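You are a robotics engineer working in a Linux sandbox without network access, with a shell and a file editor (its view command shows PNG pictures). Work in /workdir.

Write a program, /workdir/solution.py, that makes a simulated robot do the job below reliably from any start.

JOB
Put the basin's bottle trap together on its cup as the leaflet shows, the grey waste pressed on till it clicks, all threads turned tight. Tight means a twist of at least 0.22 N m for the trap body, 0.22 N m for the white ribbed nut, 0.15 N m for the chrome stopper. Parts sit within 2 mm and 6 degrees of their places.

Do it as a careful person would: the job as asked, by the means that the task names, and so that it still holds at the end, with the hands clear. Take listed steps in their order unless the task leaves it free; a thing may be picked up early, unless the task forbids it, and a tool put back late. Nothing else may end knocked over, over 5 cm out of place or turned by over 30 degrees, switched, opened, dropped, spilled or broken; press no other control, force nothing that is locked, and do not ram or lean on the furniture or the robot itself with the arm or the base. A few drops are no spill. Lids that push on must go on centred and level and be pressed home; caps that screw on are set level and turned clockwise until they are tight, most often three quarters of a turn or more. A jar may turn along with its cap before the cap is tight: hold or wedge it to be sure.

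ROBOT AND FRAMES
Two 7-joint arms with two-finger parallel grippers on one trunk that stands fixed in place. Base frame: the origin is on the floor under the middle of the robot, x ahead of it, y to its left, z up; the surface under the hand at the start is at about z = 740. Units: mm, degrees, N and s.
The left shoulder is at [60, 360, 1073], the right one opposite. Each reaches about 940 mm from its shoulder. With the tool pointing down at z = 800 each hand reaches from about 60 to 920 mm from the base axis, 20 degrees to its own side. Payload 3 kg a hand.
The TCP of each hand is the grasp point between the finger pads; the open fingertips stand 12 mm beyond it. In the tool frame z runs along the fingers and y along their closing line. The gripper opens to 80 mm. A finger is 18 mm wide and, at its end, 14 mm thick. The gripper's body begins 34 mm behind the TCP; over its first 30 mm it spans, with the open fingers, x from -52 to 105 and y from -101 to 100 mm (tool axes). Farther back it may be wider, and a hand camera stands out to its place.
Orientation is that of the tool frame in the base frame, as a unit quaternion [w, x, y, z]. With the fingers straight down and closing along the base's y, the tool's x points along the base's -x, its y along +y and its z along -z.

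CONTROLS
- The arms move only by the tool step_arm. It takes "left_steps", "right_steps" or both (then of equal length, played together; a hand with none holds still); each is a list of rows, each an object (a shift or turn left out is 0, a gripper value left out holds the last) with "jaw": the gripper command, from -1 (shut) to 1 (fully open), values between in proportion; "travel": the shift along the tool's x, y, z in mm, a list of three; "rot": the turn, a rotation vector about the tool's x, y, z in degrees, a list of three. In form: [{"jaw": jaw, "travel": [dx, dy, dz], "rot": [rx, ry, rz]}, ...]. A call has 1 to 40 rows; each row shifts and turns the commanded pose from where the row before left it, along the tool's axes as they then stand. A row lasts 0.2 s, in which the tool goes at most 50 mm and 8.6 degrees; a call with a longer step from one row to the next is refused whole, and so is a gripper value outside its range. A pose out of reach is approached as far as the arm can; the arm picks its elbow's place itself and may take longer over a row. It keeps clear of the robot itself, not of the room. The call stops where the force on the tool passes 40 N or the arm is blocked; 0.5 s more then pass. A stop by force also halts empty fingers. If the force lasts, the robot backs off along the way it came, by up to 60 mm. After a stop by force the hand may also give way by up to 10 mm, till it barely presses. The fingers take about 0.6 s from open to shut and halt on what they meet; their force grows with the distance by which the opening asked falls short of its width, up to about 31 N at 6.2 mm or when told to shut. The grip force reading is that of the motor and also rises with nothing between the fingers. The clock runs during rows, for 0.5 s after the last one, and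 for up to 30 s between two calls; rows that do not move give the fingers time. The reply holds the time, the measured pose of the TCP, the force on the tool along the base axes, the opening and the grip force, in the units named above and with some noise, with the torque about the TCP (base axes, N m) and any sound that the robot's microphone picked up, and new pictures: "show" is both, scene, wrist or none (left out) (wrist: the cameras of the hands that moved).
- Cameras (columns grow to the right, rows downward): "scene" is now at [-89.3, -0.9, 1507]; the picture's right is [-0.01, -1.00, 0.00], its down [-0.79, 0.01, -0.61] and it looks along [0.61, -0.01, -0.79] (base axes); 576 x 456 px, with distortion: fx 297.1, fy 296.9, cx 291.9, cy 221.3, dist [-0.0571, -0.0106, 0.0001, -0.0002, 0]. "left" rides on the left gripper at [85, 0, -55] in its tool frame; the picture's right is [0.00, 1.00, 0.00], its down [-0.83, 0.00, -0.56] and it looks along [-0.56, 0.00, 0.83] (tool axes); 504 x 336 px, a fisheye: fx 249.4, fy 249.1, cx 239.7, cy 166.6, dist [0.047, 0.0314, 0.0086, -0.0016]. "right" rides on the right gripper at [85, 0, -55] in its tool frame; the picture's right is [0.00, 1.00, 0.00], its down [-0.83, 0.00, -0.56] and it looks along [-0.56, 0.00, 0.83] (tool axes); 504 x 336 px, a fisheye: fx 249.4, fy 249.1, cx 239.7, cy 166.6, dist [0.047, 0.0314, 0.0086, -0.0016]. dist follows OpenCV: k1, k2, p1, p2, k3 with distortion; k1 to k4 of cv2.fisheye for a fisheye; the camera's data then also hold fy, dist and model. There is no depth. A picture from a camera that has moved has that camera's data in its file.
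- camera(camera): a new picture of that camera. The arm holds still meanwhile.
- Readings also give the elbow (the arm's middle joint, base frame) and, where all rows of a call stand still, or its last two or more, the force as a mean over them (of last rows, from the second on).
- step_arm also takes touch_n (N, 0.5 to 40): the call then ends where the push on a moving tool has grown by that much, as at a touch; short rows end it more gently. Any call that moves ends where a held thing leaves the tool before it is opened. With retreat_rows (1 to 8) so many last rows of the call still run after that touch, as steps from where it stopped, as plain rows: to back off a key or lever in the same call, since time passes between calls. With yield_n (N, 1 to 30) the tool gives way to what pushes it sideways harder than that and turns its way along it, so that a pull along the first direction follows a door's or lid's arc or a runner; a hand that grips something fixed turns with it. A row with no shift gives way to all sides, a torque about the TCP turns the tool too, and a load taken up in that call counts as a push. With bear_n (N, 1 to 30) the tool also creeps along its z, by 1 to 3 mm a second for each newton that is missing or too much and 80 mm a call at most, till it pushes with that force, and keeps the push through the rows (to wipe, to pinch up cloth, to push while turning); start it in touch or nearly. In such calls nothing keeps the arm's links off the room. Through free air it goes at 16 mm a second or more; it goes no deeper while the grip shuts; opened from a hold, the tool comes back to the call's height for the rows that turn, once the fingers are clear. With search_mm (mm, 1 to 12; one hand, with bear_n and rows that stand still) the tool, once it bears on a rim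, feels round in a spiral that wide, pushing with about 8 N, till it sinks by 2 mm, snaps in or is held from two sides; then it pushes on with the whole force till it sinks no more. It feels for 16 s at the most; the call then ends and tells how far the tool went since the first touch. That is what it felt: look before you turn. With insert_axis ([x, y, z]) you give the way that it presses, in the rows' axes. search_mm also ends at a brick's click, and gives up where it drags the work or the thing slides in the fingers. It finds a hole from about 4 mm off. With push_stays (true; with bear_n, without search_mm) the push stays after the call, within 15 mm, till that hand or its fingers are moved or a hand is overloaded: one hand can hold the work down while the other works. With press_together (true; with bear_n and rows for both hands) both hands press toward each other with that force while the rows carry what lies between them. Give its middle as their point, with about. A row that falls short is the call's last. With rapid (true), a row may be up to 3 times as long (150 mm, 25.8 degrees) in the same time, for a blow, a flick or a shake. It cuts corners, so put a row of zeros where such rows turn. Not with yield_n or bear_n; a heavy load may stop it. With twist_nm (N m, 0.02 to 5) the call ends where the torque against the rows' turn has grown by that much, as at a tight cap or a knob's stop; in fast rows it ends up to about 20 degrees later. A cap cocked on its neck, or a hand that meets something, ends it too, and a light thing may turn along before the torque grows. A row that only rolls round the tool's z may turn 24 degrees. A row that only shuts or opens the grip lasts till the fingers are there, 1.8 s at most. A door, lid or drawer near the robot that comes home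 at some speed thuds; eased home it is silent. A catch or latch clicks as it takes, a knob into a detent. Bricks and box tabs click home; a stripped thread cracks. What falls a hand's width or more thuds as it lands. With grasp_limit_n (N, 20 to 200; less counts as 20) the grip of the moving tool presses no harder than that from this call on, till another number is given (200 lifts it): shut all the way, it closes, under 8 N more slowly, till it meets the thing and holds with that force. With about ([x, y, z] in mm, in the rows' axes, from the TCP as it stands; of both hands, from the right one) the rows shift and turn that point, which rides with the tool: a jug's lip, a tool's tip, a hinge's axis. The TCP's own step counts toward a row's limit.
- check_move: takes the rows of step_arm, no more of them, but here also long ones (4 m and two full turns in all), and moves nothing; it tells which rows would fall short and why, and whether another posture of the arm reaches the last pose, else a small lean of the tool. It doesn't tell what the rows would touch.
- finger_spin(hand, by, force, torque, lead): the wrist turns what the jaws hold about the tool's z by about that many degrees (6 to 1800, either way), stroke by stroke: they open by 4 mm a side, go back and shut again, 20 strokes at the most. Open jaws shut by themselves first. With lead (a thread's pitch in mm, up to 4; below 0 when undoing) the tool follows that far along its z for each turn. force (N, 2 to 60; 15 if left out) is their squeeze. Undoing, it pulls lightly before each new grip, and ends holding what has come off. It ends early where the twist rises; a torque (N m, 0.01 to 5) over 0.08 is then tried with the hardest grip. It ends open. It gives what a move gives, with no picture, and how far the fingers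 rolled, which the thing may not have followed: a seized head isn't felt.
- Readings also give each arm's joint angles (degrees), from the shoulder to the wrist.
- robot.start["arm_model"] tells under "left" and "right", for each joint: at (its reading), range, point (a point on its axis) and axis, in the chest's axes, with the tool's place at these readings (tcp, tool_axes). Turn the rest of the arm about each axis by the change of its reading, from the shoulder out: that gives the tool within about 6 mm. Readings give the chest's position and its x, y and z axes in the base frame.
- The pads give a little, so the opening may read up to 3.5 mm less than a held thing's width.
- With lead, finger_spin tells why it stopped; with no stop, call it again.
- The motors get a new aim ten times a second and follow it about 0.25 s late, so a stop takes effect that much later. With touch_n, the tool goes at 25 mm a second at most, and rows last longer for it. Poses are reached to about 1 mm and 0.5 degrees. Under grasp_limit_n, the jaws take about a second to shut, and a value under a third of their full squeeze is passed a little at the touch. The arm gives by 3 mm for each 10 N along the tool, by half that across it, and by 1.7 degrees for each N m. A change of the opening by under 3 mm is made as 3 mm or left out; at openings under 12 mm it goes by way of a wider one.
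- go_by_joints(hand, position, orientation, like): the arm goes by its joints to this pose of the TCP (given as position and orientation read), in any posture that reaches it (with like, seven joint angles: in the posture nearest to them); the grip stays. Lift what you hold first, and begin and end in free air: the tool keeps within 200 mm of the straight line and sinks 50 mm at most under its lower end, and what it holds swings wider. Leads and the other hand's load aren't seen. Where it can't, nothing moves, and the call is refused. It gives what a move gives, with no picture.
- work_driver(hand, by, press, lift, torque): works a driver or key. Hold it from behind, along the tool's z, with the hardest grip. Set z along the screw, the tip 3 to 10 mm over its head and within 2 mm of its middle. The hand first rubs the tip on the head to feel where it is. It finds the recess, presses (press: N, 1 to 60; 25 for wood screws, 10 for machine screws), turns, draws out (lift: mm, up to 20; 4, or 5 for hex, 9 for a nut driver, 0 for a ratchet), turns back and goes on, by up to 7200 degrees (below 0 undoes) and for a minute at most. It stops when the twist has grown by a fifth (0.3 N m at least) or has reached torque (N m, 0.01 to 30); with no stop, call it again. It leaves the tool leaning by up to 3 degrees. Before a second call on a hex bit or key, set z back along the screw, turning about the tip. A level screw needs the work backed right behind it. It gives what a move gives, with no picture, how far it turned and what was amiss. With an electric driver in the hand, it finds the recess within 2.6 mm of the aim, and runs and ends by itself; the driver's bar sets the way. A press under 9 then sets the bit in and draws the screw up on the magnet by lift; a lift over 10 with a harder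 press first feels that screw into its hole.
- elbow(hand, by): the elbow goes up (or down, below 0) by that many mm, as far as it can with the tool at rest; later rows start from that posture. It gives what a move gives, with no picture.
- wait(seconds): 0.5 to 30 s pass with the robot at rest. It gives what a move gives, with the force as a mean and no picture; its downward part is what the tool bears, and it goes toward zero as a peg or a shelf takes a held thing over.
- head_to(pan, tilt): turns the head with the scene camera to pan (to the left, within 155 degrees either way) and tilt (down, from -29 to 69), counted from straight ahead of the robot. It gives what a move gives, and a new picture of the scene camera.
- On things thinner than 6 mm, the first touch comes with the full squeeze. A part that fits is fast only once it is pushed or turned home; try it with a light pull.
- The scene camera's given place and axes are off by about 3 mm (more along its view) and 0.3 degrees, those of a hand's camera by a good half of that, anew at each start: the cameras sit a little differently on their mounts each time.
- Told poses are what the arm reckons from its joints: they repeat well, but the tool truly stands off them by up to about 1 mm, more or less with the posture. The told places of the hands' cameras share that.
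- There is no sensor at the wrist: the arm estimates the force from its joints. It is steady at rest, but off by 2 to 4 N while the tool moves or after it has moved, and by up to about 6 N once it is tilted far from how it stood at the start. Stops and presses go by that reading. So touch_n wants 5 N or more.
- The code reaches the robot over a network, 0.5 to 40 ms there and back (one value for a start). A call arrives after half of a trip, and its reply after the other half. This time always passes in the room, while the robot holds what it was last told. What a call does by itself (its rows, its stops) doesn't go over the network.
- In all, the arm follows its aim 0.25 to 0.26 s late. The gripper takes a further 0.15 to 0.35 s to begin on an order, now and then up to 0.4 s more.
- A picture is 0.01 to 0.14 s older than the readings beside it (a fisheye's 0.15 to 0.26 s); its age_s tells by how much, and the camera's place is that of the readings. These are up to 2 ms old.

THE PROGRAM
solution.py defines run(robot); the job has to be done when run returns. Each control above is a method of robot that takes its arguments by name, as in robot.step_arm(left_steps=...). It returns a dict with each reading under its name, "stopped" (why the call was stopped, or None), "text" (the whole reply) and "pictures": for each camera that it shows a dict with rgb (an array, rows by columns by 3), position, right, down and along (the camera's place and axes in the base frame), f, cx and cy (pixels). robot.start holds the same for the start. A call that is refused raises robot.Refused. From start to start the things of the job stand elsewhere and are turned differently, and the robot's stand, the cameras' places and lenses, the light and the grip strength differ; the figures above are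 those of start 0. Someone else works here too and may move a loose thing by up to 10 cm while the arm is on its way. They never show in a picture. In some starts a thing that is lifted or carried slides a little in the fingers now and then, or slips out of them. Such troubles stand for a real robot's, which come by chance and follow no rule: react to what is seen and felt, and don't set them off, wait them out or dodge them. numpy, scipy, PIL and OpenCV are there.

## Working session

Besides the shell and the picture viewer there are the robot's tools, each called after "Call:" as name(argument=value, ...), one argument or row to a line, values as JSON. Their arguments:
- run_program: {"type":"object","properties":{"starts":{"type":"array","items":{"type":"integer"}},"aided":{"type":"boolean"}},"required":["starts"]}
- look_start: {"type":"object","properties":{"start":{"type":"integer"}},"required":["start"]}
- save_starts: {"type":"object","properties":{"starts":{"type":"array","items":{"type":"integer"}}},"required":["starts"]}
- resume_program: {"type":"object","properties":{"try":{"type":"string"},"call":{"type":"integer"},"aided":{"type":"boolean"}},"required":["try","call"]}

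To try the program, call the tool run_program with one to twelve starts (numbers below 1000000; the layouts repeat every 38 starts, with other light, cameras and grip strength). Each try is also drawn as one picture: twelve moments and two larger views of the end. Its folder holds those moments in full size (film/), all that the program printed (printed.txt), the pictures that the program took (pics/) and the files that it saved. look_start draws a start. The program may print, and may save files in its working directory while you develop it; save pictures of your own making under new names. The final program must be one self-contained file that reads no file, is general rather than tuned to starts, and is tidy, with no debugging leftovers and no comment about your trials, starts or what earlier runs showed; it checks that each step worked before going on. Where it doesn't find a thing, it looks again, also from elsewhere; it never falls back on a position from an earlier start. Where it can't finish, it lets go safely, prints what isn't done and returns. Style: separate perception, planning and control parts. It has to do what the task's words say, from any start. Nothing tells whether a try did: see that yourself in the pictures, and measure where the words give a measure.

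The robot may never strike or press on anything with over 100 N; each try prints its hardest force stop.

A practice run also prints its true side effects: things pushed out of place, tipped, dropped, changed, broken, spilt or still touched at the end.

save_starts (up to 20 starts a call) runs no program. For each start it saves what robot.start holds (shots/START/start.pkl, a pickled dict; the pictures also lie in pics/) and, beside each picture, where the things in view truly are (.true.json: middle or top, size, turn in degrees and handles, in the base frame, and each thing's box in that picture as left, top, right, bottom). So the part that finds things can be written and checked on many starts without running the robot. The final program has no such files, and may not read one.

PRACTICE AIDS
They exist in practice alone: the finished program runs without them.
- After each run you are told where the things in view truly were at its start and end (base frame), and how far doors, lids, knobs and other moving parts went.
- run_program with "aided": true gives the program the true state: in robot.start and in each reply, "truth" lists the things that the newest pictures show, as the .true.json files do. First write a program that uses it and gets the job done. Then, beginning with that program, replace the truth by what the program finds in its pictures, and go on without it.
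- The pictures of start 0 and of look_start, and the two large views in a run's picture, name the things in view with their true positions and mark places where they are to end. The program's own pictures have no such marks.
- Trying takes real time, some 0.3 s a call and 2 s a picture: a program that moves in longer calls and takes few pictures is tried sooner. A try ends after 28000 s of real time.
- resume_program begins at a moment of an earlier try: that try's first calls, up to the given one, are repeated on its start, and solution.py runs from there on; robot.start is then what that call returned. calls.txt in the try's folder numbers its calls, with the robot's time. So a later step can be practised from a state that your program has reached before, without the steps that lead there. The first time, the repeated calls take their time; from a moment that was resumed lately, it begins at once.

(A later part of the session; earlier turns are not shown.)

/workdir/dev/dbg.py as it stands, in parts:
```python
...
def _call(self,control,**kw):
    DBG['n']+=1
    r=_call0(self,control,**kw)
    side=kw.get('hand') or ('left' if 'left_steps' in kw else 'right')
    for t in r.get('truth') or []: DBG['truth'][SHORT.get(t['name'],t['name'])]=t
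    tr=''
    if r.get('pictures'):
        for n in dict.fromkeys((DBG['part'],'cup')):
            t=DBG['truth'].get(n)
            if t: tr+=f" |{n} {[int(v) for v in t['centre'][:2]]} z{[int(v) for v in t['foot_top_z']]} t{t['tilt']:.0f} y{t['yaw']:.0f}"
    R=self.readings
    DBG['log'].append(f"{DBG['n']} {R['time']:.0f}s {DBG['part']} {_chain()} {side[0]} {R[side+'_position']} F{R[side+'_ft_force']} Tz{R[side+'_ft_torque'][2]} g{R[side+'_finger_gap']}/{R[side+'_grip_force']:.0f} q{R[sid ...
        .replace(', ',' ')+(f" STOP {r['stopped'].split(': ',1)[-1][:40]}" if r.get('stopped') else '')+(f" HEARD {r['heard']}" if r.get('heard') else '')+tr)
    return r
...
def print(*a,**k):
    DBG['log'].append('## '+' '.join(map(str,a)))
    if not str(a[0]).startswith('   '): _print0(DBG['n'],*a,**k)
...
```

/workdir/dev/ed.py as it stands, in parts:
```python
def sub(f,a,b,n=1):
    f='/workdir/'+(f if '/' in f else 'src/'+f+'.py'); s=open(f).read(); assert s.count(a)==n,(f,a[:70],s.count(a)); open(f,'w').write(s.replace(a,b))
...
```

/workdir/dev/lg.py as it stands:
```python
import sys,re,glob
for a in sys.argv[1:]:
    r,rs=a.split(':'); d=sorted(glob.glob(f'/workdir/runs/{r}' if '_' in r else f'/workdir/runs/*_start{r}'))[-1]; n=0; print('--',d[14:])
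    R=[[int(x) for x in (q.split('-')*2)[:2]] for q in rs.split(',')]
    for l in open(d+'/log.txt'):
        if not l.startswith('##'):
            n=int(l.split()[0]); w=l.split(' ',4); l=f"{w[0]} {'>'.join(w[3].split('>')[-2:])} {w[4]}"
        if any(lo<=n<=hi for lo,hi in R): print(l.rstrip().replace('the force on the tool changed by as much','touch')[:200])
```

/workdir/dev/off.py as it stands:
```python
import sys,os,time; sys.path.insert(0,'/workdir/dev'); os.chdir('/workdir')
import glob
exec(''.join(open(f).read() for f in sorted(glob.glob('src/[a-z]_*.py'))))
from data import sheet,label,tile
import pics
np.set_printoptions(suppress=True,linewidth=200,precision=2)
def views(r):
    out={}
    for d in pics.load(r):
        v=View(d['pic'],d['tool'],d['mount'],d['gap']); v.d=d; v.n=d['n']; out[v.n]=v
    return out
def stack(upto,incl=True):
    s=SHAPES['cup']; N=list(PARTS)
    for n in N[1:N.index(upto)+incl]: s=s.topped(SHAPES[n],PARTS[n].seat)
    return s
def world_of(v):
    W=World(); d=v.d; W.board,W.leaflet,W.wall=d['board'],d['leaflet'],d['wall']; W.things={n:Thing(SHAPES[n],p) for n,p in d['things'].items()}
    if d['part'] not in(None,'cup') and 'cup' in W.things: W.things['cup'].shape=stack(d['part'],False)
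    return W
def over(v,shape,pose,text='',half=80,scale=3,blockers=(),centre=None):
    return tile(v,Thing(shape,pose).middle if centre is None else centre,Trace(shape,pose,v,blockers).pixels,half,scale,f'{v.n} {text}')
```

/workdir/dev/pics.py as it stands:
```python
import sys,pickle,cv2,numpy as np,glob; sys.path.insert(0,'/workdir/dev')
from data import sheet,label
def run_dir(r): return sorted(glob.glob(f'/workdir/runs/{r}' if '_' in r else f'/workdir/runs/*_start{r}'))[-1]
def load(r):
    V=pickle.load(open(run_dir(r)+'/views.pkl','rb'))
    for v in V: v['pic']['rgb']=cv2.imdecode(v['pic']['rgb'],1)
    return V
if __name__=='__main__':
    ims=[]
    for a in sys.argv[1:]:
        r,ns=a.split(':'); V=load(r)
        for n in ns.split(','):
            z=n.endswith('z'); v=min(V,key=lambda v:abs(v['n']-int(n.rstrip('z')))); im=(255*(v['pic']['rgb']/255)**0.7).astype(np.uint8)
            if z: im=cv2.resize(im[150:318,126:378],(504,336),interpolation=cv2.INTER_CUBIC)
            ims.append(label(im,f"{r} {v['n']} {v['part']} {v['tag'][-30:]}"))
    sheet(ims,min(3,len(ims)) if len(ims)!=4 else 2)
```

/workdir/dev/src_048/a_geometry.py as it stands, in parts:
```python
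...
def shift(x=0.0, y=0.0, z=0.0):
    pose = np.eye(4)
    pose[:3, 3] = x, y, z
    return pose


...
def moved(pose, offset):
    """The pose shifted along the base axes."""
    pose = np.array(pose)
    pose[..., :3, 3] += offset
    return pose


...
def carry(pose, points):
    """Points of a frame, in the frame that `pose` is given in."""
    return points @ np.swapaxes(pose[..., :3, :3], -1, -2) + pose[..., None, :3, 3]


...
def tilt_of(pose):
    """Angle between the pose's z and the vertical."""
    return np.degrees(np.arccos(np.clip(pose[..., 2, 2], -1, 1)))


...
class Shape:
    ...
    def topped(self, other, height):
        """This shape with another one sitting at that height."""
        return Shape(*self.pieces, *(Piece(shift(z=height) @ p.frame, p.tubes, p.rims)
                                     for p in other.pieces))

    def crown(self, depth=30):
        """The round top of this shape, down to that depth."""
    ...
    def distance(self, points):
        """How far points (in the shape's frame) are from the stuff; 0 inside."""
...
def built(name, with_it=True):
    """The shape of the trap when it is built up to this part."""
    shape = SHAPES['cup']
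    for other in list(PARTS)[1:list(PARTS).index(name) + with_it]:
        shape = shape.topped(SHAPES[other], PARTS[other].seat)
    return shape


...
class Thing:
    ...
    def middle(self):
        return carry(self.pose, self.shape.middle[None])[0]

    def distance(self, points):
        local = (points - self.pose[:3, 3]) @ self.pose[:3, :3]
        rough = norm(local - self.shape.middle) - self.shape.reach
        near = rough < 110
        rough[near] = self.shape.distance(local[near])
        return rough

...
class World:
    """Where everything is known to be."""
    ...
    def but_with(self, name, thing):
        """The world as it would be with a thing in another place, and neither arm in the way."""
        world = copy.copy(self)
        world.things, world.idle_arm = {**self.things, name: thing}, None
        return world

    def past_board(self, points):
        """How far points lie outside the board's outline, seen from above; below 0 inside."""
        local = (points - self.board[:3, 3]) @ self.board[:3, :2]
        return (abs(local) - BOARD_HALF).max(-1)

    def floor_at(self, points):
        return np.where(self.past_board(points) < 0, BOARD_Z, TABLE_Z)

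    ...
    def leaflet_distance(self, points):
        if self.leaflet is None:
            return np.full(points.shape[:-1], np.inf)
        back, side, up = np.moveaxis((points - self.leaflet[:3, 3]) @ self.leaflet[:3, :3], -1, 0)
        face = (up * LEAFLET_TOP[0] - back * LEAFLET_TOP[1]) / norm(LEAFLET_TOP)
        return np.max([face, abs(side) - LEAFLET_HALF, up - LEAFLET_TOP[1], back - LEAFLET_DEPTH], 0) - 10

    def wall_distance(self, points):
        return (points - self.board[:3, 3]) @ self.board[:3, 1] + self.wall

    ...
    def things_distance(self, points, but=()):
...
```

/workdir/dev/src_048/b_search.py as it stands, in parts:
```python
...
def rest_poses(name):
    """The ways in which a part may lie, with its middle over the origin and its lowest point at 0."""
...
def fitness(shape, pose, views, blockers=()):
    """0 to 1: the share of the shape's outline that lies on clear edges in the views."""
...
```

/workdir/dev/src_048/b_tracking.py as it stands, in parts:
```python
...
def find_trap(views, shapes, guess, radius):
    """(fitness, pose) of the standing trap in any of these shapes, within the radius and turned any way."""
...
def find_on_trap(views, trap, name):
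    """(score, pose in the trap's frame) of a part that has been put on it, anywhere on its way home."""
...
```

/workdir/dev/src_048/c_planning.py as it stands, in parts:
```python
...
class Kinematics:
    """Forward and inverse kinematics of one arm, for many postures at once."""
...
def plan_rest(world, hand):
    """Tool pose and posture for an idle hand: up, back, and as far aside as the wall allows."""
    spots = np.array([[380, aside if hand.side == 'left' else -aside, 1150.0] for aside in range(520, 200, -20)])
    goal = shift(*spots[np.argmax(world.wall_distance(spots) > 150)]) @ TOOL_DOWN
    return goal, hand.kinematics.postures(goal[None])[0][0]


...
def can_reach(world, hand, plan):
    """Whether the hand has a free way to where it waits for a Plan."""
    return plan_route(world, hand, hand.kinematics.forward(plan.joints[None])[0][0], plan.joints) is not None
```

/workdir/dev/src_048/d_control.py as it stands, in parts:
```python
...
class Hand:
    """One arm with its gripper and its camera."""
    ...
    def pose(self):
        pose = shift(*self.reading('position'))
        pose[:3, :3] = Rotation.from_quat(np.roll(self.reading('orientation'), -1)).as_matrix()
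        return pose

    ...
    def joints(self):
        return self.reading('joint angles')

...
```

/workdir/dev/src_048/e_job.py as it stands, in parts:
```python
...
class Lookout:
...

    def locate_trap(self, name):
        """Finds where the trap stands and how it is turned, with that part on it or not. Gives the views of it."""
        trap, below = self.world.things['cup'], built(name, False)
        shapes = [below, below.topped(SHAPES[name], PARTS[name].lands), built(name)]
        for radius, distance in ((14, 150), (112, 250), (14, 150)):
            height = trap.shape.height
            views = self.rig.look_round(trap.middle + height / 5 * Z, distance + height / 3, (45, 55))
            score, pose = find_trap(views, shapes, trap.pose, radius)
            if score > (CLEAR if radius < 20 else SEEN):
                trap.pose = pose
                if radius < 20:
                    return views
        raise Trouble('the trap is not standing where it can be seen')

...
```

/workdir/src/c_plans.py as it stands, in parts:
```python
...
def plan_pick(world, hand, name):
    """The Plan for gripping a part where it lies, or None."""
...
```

View /workdir/v.png

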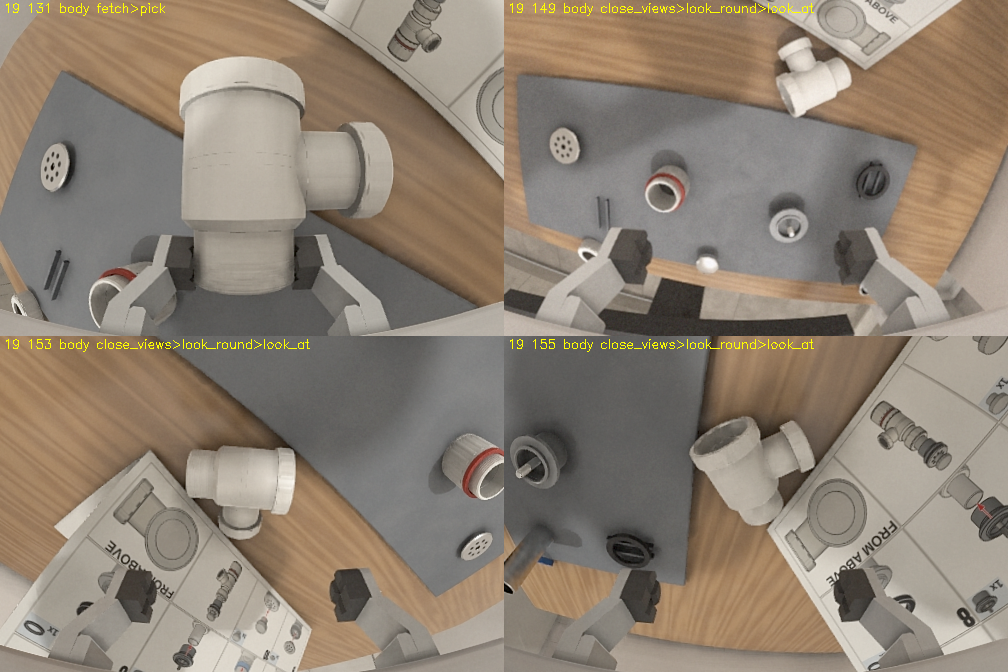

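```bash
cd /workdir; ls dev; cat dev/ed.py; sed -n 1,60p dev/data.py; ls shots | wc -l; sed -n 1,112p src/a_geometry.py
```

```text
build.sh
cal0.py
cal1.py
cal2.py
crop.py
data.py
dbg.py
e1.py
e10.py
e11.py
e12.py
e13.py
e14.py
e15.py
e16.py
e17.py
e18.py
e19.py
e2.py
e20.py
e21.py
e22.py
e23.py
e24.py
e25.py
e3.py
e4.py
e5.py
e6.py
e7.py
e8.py
e9.py
ed.py
kin0.py
layouts.py
lg.py
lib0.py
lib1.py
measure.py
mont.py
names.py
off.py
pics.py
ref
resume.sh
sm.py
src_045
src_048
survey.py
t_inspect.py
t_load.py
t_top.py
vis0.py
x0.py
x1.py
x2.py
def sub(f,a,b,n=1):
    f='/workdir/'+(f if '/' in f else 'src/'+f+'.py'); s=open(f).read(); assert s.count(a)==n,(f,a[:70],s.count(a)); open(f,'w').write(s.replace(a,b))
def between(f,a,b,new):
    f='/workdir/'+(f if '/' in f else 'src/'+f+'.py'); s=open(f).read(); assert s.count(a)==1,(a,s.count(a)); i=s.index(a); j=s.index(b,i+1) if b else len(s); open(f,'w').write(s[:i]+new+s[j:])
import pickle,glob,cv2,numpy as np
def survey(s):
    f=sorted(glob.glob(f'/workdir/runs/*_start{s}/survey.pkl'))[-1]
    D=pickle.load(open(f,'rb'))
    for d in D: d['pic']['rgb']=cv2.imdecode(d['pic']['rgb'],1)
    return D
def have(): return sorted({int(f.split('_start')[1].split('/')[0]) for f in glob.glob('/workdir/runs/*/survey.pkl')})
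def sheet(ims,cols,out='/workdir/v.png'):
    h=max(i.shape[0] for i in ims);w=max(i.shape[1] for i in ims)
    M=np.zeros(((len(ims)+cols-1)//cols*h,cols*w,3),np.uint8)
    for k,i in enumerate(ims): M[k//cols*h:k//cols*h+i.shape[0],k%cols*w:k%cols*w+i.shape[1]]=i
    cv2.imwrite(out,M[:,:,::-1])
def label(im,t,c=(255,255,0)):
    im=np.ascontiguousarray(im); cv2.putText(im,t,(3,12),0,0.42,c,1); return im
def views_of(s,G,tags=None):
    D=survey(s); mounts={d['side']:G['find_mount'](d['pic']) for d in D[:2]}
    out=[]
    for d in D[2:]:
        if tags and d['tag'] not in tags: continue
        v=G['View'](d['pic'],d['tool'],mounts[d['side']],d['gap']) if d['side'] else G['View'](d['pic'])
        v.d=d; out.append(v)
    return out
def tile(v,centre,pts=None,half=50,scale=4,text='',col=(255,0,0),gamma=0.7):
    c=np.round(v.project(np.array(centre,float))).astype(int)
    im=cv2.getRectSubPix(np.ascontiguousarray(v.rgb),(2*half+1,2*half+1),(float(np.clip(c[0],0,503)),float(np.clip(c[1],0,335))))
    c=np.clip(c,0,[503,335])
    im=cv2.resize((255*(im/255.)**gamma).astype(np.uint8),None,fx=scale,fy=scale,interpolation=cv2.INTER_CUBIC)
    if pts is not None:
        for q in pts: cv2.circle(im,tuple(int(x) for x in np.round((q-c+half+0.5)*scale-0.5)),1,col,-1)
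    return label(im[::-1,::-1],text)
38
"""Puts a basin's bottle trap together on its cup with a two-armed robot.

The file has five parts: geometry and shapes, perception, planning, control, and
the job itself. Units are mm, degrees, N and N m. A pose is a 4x4 matrix (or a
stack of them), in the base frame unless it says otherwise.
"""
import copy
import functools
import itertools
from dataclasses import dataclass

import cv2
import numpy as np
from scipy.spatial.transform import Rotation

# ======================================================================
# Geometry and shapes
# ======================================================================

X, Y, Z = np.eye(3)


class Trouble(Exception):
    """A step did not go as it should."""


def shift(x=0.0, y=0.0, z=0.0):
    pose = np.eye(4)
    pose[:3, 3] = x, y, z
    return pose


def turn(axis, degrees):
    pose = np.eye(4)
    pose[:3, :3] = cv2.Rodrigues(np.radians(degrees) * np.asarray(axis, float))[0]
    return pose


def moved(pose, offset):
    """The pose shifted along the base axes."""
    pose = np.array(pose)
    pose[..., :3, 3] += offset
    return pose


def placed(pose, position):
    """The pose with its origin put there."""
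    return moved(pose, position - pose[:3, 3])


def spun(pose, axis, degrees, about):
    """The pose turned about a line through the point `about`."""
    return moved(turn(axis, degrees) @ moved(pose, -about), about)


def carry(pose, points):
    """Points of a frame, in the frame that `pose` is given in."""
    return points @ np.swapaxes(pose[..., :3, :3], -1, -2) + pose[..., None, :3, 3]


def inverse(pose):
    return np.linalg.inv(pose)


def norm(vectors):
    return np.linalg.norm(vectors, axis=-1)


def tilt_of(pose):
    """Angle between the pose's z and the vertical."""
    return np.degrees(np.arccos(np.clip(pose[..., 2, 2], -1, 1)))


def heading_of(vector):
    return np.degrees(np.arctan2(vector[1], vector[0]))


def axis_angle(first, second):
    """Angle between the z axes of two poses."""
    return tilt_of(inverse(first) @ second)


def levelled(pose):
    """The pose with its z turned upright by the shortest way."""
    side = np.cross(pose[:3, 2], Z)
    return spun(pose, side / (norm(side) + 1e-12), tilt_of(pose), pose[:3, 3])


def steps(count):
    """Evenly spread angles round a circle."""
    return np.arange(count) * 360.0 / count


def circle(radius, z, count):
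    angles = np.radians(steps(count))
    return np.c_[radius * np.cos(angles), radius * np.sin(angles), np.full(count, z)]


TOOL_DOWN = turn(Y, 180)


@dataclass
class Piece:
    """A solid of revolution about the z of `frame`.

    tubes: (inner radius, outer radius, bottom, top) of the stuff it is made of.
    rims: (radius, height) of the circles that show as edges in a picture.
    """
    frame: np.ndarray
    tubes: list
    rims: list
```

```bash
cd /workdir && export OMP_NUM_THREADS=1 OPENBLAS_NUM_THREADS=1 && PYTHONPATH=dev python - <<'E'
from ed import sub, between
# elbow limit
sub('c_planning',"""        self.low, self.high = np.array(model['range']).T
""","""        self.low, self.high = np.array(model['range']).T
        self.low[3] = max(self.low[3], 35)    # keeps the elbow short of full stretch
""")
sub('c_planning',"(np.maximum(45 - joints[..., 3], 0) / 15) ** 2","(np.maximum(65 - joints[..., 3], 0) / 15) ** 2")
E
cat > dev/t_pick.py <<'E'
exec(open('/workdir/dev/off.py').read())
import pickle
class H:
    def __init__(s,side,S):
        chest=shift(*S['start']['chest position']); chest[:3,:3]=np.array(S['start']['chest axes']).T
        s.side=side; s.kinematics=Kinematics(S['start']['arm_model'][side],chest); s.load=None; s.gap=80
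    balls=Hand.balls
def world_at(S):
    W=World(); W.board,W.leaflet,W.wall=S['board'],S['leaflet'],S['wall']; W.rails=[Thing(RAILS,p) for p in S['rails']]
    W.things={n:Thing(SHAPES[n],p) for n,p in S['things'].items()}
    if S['part']!='cup': W.things['cup'].shape=built(S['part'],False)
    hands=[H(s,S) for s in('left','right')]
    for h in hands: h.pose,h.joints=plan_rest(W,h)
    return W,hands
if __name__=='__main__':
    rng=np.random.default_rng(int(sys.argv[1])); tot={}
    for r in sys.argv[2:]:
        A=pickle.load(open(pics.run_dir(r)+'/states.pkl','rb')); seen=set()
        for S in A.values():
            name=S['part']
            if name in seen or name not in S['things']: continue
            seen.add(name); W,hands=world_at(S); a=W.things.pop(name).middle; b=W.things['cup'].middle if name!='cup' else a
            k=0
            while k<4:
                p=a+(b-a)*rng.uniform()**2+rng.normal(0,45,3)
                tilts=[t for t in REST_TILTS[name]]; t=rng.choice(tilts); rests=[q for q in rest_poses(name) if abs(tilt_of(q)-t)<1]; pose=moved(rests[rng.integers(len(rests))],[p[0],p[1],0])
                hull=carry(pose,SHAPES[name].hull); pose=moved(pose,(W.floor_at(hull)-hull[:,2]).max()*Z); hull=carry(pose,SHAPES[name].hull)
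                if min(W.things_distance(hull).min()+10*(W.leaflet_distance(hull).min()<0),min(x.distance(hull).min() for x in W.rails))<1 or hull[:,0].min()<330: continue
                k+=1; T=Thing(SHAPES[name],pose); W2=W.but_with(name,T)
                plans=[plan_pick(W2,h,name) for h in hands]; ok=[p is not None and can_reach(W2,h,p) for h,p in zip(hands,plans)]
                tot.setdefault(name,[]).append(any(ok))
                if not any(ok):
                    near=sorted((round(x.distance(hull).min()),n) for n,x in W.things.items())[:2]
                    print(r,name,'tilt',t,T.middle.round(),'axis',pose[:2,2].round(1),'plans',[p is not None for p in plans],'leaflet',round(W.leaflet_distance(hull).min()+10),'wall',round(W.wall_distance(hull).min()),'past',round(W.past_board(T.middle)),near,flush=True)
    print({n:f'{sum(v)}/{len(v)}' for n,v in tot.items()})
E
(time python dev/t_pick.py 1 048_start0 048_start7 048_start12 048_start19 > /tmp/p1.txt) 2>&1 | grep real & python dev/t_pick.py 2 048_start18 048_start31 048_start9 048_start4 > /tmp/p2.txt; wait; cat /tmp/p1.txt /tmp/p2.txt
```

```text
real	0m48.366s
048_start0 seal tilt 0 [401.  58. 752.] axis [0. 0.] plans [False, False] leaflet 286 wall 584 past -22 [(5, 'pipe'), (23, 'cup')]
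048_start0 pipe tilt 90 [391. -19. 766.] axis [-0.2  1. ] plans [False, False] leaflet 312 wall 489 past -4 [(7, 'cup'), (122, 'stopper')]
048_start0 waste tilt 138 [507. -28. 772.] axis [0.6 0.2] plans [False, False] leaflet 207 wall 489 past -120 [(8, 'cup'), (74, 'stopper')]
048_start0 strainer tilt 31 [528.  41. 762.] axis [-0.3  0.4] plans [False, False] leaflet 184 wall 558 past -134 [(39, 'cup'), (141, 'stopper')]
048_start0 strainer tilt 180 [602.  64. 756.] axis [0. 0.] plans [False, False] leaflet 107 wall 570 past -57 [(102, 'cup'), (172, 'stopper')]
048_start0 strainer tilt 180 [588.  25. 756.] axis [0. 0.] plans [False, False] leaflet 122 wall 532 past -76 [(84, 'cup'), (130, 'stopper')]
048_start0 stopper tilt 180 [566. -83. 762.] axis [0. 0.] plans [False, False] leaflet 158 wall 438 past -108 [(96, 'cup')]
048_start7 nut tilt 0 [577. -14. 761.] axis [0. 0.] plans [False, False] leaflet 291 wall 566 past -45 [(2, 'cup'), (140, 'stopper')]
048_start7 gasket tilt 0 [687. -99. 753.] axis [0. 0.] plans [False, False] leaflet 216 wall 480 past -123 [(50, 'cup'), (109, 'stopper')]
048_start7 stopper tilt 0 [ 520. -104.  752.] axis [0. 0.] plans [False, False] leaflet 370 wall 483 past 10 [(32, 'cup')]
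048_start7 stopper tilt 180 [ 560. -164.  762.] axis [0. 0.] plans [False, False] leaflet 351 wall 423 past -31 [(51, 'cup')]
048_start7 stopper tilt 180 [661. -73. 762.] axis [0. 0.] plans [False, False] leaflet 242 wall 516 past -130 [(27, 'cup')]
048_start12 stopper tilt 180 [417. 174. 762.] axis [0. 0.] plans [False, False] leaflet 285 wall 605 past -14 [(94, 'cup')]
048_start12 stopper tilt 180 [478. 224. 762.] axis [0. 0.] plans [False, False] leaflet 217 wall 644 past -83 [(60, 'cup')]
{'cup': '16/16', 'seal': '15/16', 'body': '16/16', 'pipe': '11/12', 'washer': '12/12', 'nut': '11/12', 'waste': '11/12', 'gasket': '11/12', 'strainer': '9/12', 'stopper': '6/12'}
048_start18 pipe tilt 90 [647. 130. 766.] axis [0.9 0.4] plans [False, False] leaflet 118 wall 634 past -99 [(20, 'strainer'), (31, 'cup')]
048_start18 strainer tilt 180 [644. 148. 756.] axis [0. 0.] plans [False, False] leaflet 136 wall 657 past -103 [(36, 'cup'), (106, 'stopper')]
048_start18 strainer tilt 180 [644. 223. 756.] axis [0. 0.] plans [False, False] leaflet 138 wall 731 past -104 [(54, 'stopper'), (106, 'cup')]
048_start18 stopper tilt 180 [734. 260. 762.] axis [0. 0.] plans [False, False] leaflet 68 wall 780 past -14 [(110, 'cup')]
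048_start18 stopper tilt 180 [710. 307. 762.] axis [0. 0.] plans [False, False] leaflet 96 wall 827 past -38 [(136, 'cup')]
048_start31 washer tilt 0 [604.   2. 754.] axis [0. 0.] plans [False, False] leaflet 210 wall 526 past -114 [(4, 'cup'), (89, 'stopper')]
048_start31 gasket tilt 0 [682.  27. 753.] axis [0. 0.] plans [False, False] leaflet 134 wall 540 past -87 [(12, 'cup'), (60, 'stopper')]
048_start31 gasket tilt 0 [594.  25. 753.] axis [0. 0.] plans [False, False] leaflet 212 wall 542 past -105 [(24, 'cup'), (63, 'stopper')]
048_start31 strainer tilt 180 [ 637. -261.  756.] axis [0. 0.] plans [False, False] leaflet 169 wall 254 past -73 [(119, 'cup'), (335, 'stopper')]
048_start31 stopper tilt 180 [606. 157. 762.] axis [0. 0.] plans [False, False] leaflet 213 wall 683 past -125 [(110, 'cup')]
048_start31 stopper tilt 180 [594.  56. 762.] axis [0. 0.] plans [False, False] leaflet 222 wall 584 past -107 [(58, 'cup')]
048_start9 nut tilt 180 [513.  38. 761.] axis [0. 0.] plans [False, False] leaflet 248 wall 574 past -98 [(8, 'cup'), (175, 'stopper')]
048_start9 gasket tilt 0 [607. -70. 753.] axis [0. 0.] plans [False, False] leaflet 167 wall 451 past -104 [(26, 'cup'), (291, 'stopper')]
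048_start9 gasket tilt 0 [631.  -4. 753.] axis [0. 0.] plans [False, False] leaflet 143 wall 512 past -71 [(16, 'cup'), (236, 'stopper')]
048_start9 strainer tilt 180 [437. 365. 756.] axis [0. 0.] plans [False, False] leaflet 298 wall 905 past 8 [(91, 'stopper'), (268, 'cup')]
048_start9 strainer tilt 180 [428. 363. 756.] axis [0. 0.] plans [False, False] leaflet 306 wall 905 past 8 [(96, 'stopper'), (269, 'cup')]
048_start9 stopper tilt 180 [612.  39. 762.] axis [0. 0.] plans [False, False] leaflet 167 wall 568 past -84 [(22, 'cup')]
048_start9 stopper tilt 180 [531. 221. 762.] axis [0. 0.] plans [False, False] leaflet 230 wall 760 past -137 [(122, 'cup')]
048_start4 pipe tilt 90 [618.  99. 766.] axis [-0.4  0.9] plans [False, False] leaflet 169 wall 565 past -125 [(16, 'cup'), (56, 'stopper')]
{'cup': '16/16', 'seal': '16/16', 'body': '16/16', 'pipe': '14/16', 'washer': '11/12', 'nut': '11/12', 'waste': '12/12', 'gasket': '8/12', 'strainer': '7/12', 'stopper': '6/12'}
```

```bash
cd /workdir && python dev/lg.py 31:227,231-240 9:52-55,60-66 | grep -v "park>\|travel>swing l .*q[-0-9]*$" | cut -c1-200; grep -h "^## *press" runs/048_start*/log.txt | awk '{k=$3" "$4; a[k]=a[k]" "$5} END{for(k in a) print k":"a[k]}'; grep -h "find_load" runs/048_start*/log.txt | awk '{ if ($(NF-2)>2.0 && $(NF-2)<25) print}' | head -20
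```

```text
-- 048_start31
227 pick>look r [770.5 -110.4 886.6] F[-0.7 0.8 0.3] Tz-0.01 g21.1/0 q-115 STOP the held thing left the tool; the comman |pipe [771, -112] z[750, 843] t2 y75 |cup [643, -29] z[750, 802] t0 y-127
## While fitting the chrome pipe: the right hand was stopped: stopped in row 6 (right hand): the held thing left the tool; the commanded pose is now the measured one.
234 look_at>look l [624.6 5.0 945.8] F[-0.4 1.2 -1.1] Tz-0.1 g79.9/0 q-39 |pipe [771, -111] z[750, 842] t0 y75 |cup [643, -29] z[750, 802] t0 y-127
236 look_at>look l [677.6 -9.7 945.2] F[-1.3 1.6 1.1] Tz0.02 g79.9/0 q-126 |pipe [771, -111] z[750, 842] t0 y75 |cup [643, -29] z[750, 802] t0 y-127
## find_trap 0.66 at[643.4 -28.8] d[-0.4 -0.2] yaw 141
##    inspect pipe 0.17 [ 0.5 -2.6 10.1] 4.6
238 look_at>look l [751.7 -77.0 911.0] F[-1.8 2.6 0.6] Tz-0.11 g79.9/0 q-33 |pipe [771, -111] z[750, 842] t0 y75 |cup [643, -29] z[750, 802] t0 y-127
240 look_at>look l [733.0 -109.5 911.3] F[-1.8 2.2 -1.6] Tz-0.11 g79.9/0 q40 |pipe [771, -111] z[750, 842] t0 y75 |cup [643, -29] z[750, 802] t0 y-127
## study_part 0.35 at[ 771.5 -110.   796. ] tilt 0
-- 048_start9
52 pick>feel l [488.7 172.0 771.7] F[0.7 -0.1 -2.4] Tz0.17 g16.0/0 q-82
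53 grip>set_gap l [488.7 172.0 771.7] F[0.6 -0.1 -2.4] Tz0.16 g4.8/19 q-82
54 pick>look l [489.3 171.9 826.7] F[1.2 0.0 -2.1] Tz-0.16 g4.8/19 q-81 |seal [466, 178] z[812, 818] t1 y-81 |cup [550, -2] z[750, 802] t0 y141
## find_load d[0.1 0.  0. ] at[  0.4 -24.2  13.5] lean 0.0 fit 0.53
55 travel>swing l [562.8 37.0 854.6] F[2.9 -1.1 -1.9] Tz-0.03 g0.0/0 q-58 STOP the held thing left the tool; the comman
## While fitting the red seal: the left hand was stopped: stopped (left hand): the held thing left the tool; the commanded pose is now the measured one.
60 travel>swing r [549.4 -6.8 880.0] F[1.4 1.2 -0.5] Tz0.06 g80.0/0 q-28
61 look_at>look r [549.5 -6.9 880.1] F[1.5 1.2 -0.5] Tz0.06 g80.0/0 q-28 |seal [532, 135] z[750, 755] t0 y-150 |cup [550, -2] z[750, 802] t0 y141
62 travel>swing r [556.0 -2.7 880.1] F[0.3 0.9 -0.2] Tz-0.01 g80.0/0 q-121
63 look_at>look r [556.1 -2.6 880.1] F[0.3 0.9 -0.3] Tz-0.01 g80.0/0 q-121 |seal [532, 135] z[750, 755] t0 y-150 |cup [550, -2] z[750, 802] t0 y141
## find_trap 0.71 at[550.8  -1.3] d[ 0.4 -0.2] yaw -141
##    inspect seal 0.0 [ 0.   0.1 -1.8] 0.0
64 travel>swing r [539.7 40.8 854.2] F[0.3 0.3 0.3] Tz0.04 g80.0/0 q-168
65 look_at>look r [539.8 40.5 854.2] F[0.5 0.3 0.3] Tz0.04 g80.0/0 q-168 |seal [532, 135] z[750, 755] t0 y-150 |cup [550, -2] z[750, 802] t0 y141
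66 travel>swing r [536.1 36.2 854.4] F[0.8 -0.3 -0.4] Tz-0.04 g80.0/0 q41
pipe 14: 0.5 -0.3 0.4 0.4 0.2 0.1
gasket 33: 0.7 -0.3 0.6 0.2 0.5 0.5
waste 43: 0.7 -0.1 0.7 0.3 0.6 0.6
washer 34.5: 0.4 -0.4 0.4 0.2 0.1 0.3
strainer 24: 0.4 0.5 -3.7 0.4 0.0 0.4 0.2
seal 37: 11.4 11.4 11.1 11.7 11.4 11.7 11.3 11.3
seal 47: 0.5 0.4 0.4 0.6 0.5 0.6 0.3 0.2
```

```bash
cd /workdir && export OMP_NUM_THREADS=1 OPENBLAS_NUM_THREADS=1 && cat > dev/t_bare.py <<'E'
exec(open('/workdir/dev/off.py').read())
class Out:
    def __init__(s,t): s.t=t
    def hides(s,p,e,skin=0): return ~s.t.hides(p,e,1.2)
R={}
for r in sys.argv[1:]:
    V=[v for v in views(r).values() if 'locate_trap' in v.d['tag']]
    last={}
    for a,b in zip(V[::2],V[1::2]):
        t=b.d['truth'].get(b.d['part']); c=b.d['truth']['cup']
        if b.d['part']=='cup' or (t and abs(t['foot_top_z'][0]-750-PARTS[b.d['part']].seat)<9): last[b.d['part']]=(a,b)
    N=list(PARTS)
    for name,vs in last.items():
        c=vs[1].d['truth']['cup']; guess=shift(*c['centre'][:2],750)
        for n,pres in((name,1),(N[(N.index(name)+1)%10],0)):
            if n=='cup' or PARTS[n].ring: continue
            below=built(n,False); _,pose=find_trap(vs,[below,below.topped(SHAPES[n],PARTS[n].lands),built(n)],guess,14); trap=Thing(below,pose)
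            s,p=find_on_trap(vs,trap,n); bare=fitness(below.crown(below.height),pose,vs,[Out(Thing(SHAPES[n],pose@p))])
            R.setdefault((n,pres),[]).append(f'{s:.2f}/{bare:.2f}')
for k in sorted(R): print(k,*R[k])
E
python dev/t_bare.py 048_start0 048_start7 048_start12 > /tmp/p1.txt & python dev/t_bare.py 048_start18 048_start31 048_start9 > /tmp/p2.txt; wait; paste /tmp/p1.txt /tmp/p2.txt
```

```text
('body', 0) 0.18/0.70 0.19/0.68 0.15/0.68	('body', 0) 0.16/0.72 0.16/0.74 0.14/0.72
('body', 1) 0.69/0.14 0.69/0.11 0.72/0.17	('body', 1) 0.70/0.12 0.75/0.12 0.75/0.16
('nut', 0) 0.30/0.25 0.27/0.63 0.28/0.67	('nut', 0) 0.27/0.59 0.26/0.68 0.26/0.22
('nut', 1) 0.53/0.17 0.59/0.15 0.64/0.16	('nut', 1) 0.48/0.12 0.57/0.14 0.56/0.15
('pipe', 0) 0.30/0.38 0.24/0.33 0.22/0.27	('pipe', 0) 0.22/0.29 0.17/0.36 0.20/0.37
('pipe', 1) 0.76/0.06 0.77/0.02 0.84/0.03	('pipe', 1) 0.63/0.02 0.74/0.04 0.81/0.04
('stopper', 0) 0.27/0.22 0.25/0.12 0.24/0.14	('stopper', 0) 0.19/0.12 0.21/0.10 0.25/0.15
('stopper', 1) 0.61/0.07 0.62/0.05 0.56/0.07	('stopper', 1) 0.56/0.05 0.59/0.07 0.58/0.07
('strainer', 0) 0.27/0.32 0.40/0.65 0.31/0.17	('strainer', 0) 0.24/0.64 0.29/0.60 0.33/0.59
('strainer', 1) 0.81/0.19 0.71/0.18 0.62/0.18	('strainer', 1) 0.63/0.15 0.60/0.18 0.68/0.20
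('waste', 0) 0.18/0.74 0.19/0.80 0.24/0.57	('waste', 0) 0.14/0.57 0.23/0.75 0.18/0.72
('waste', 1) 0.62/0.18 0.61/0.16 0.70/0.27	('waste', 1) 0.54/0.15 0.54/0.15 0.55/0.14
```

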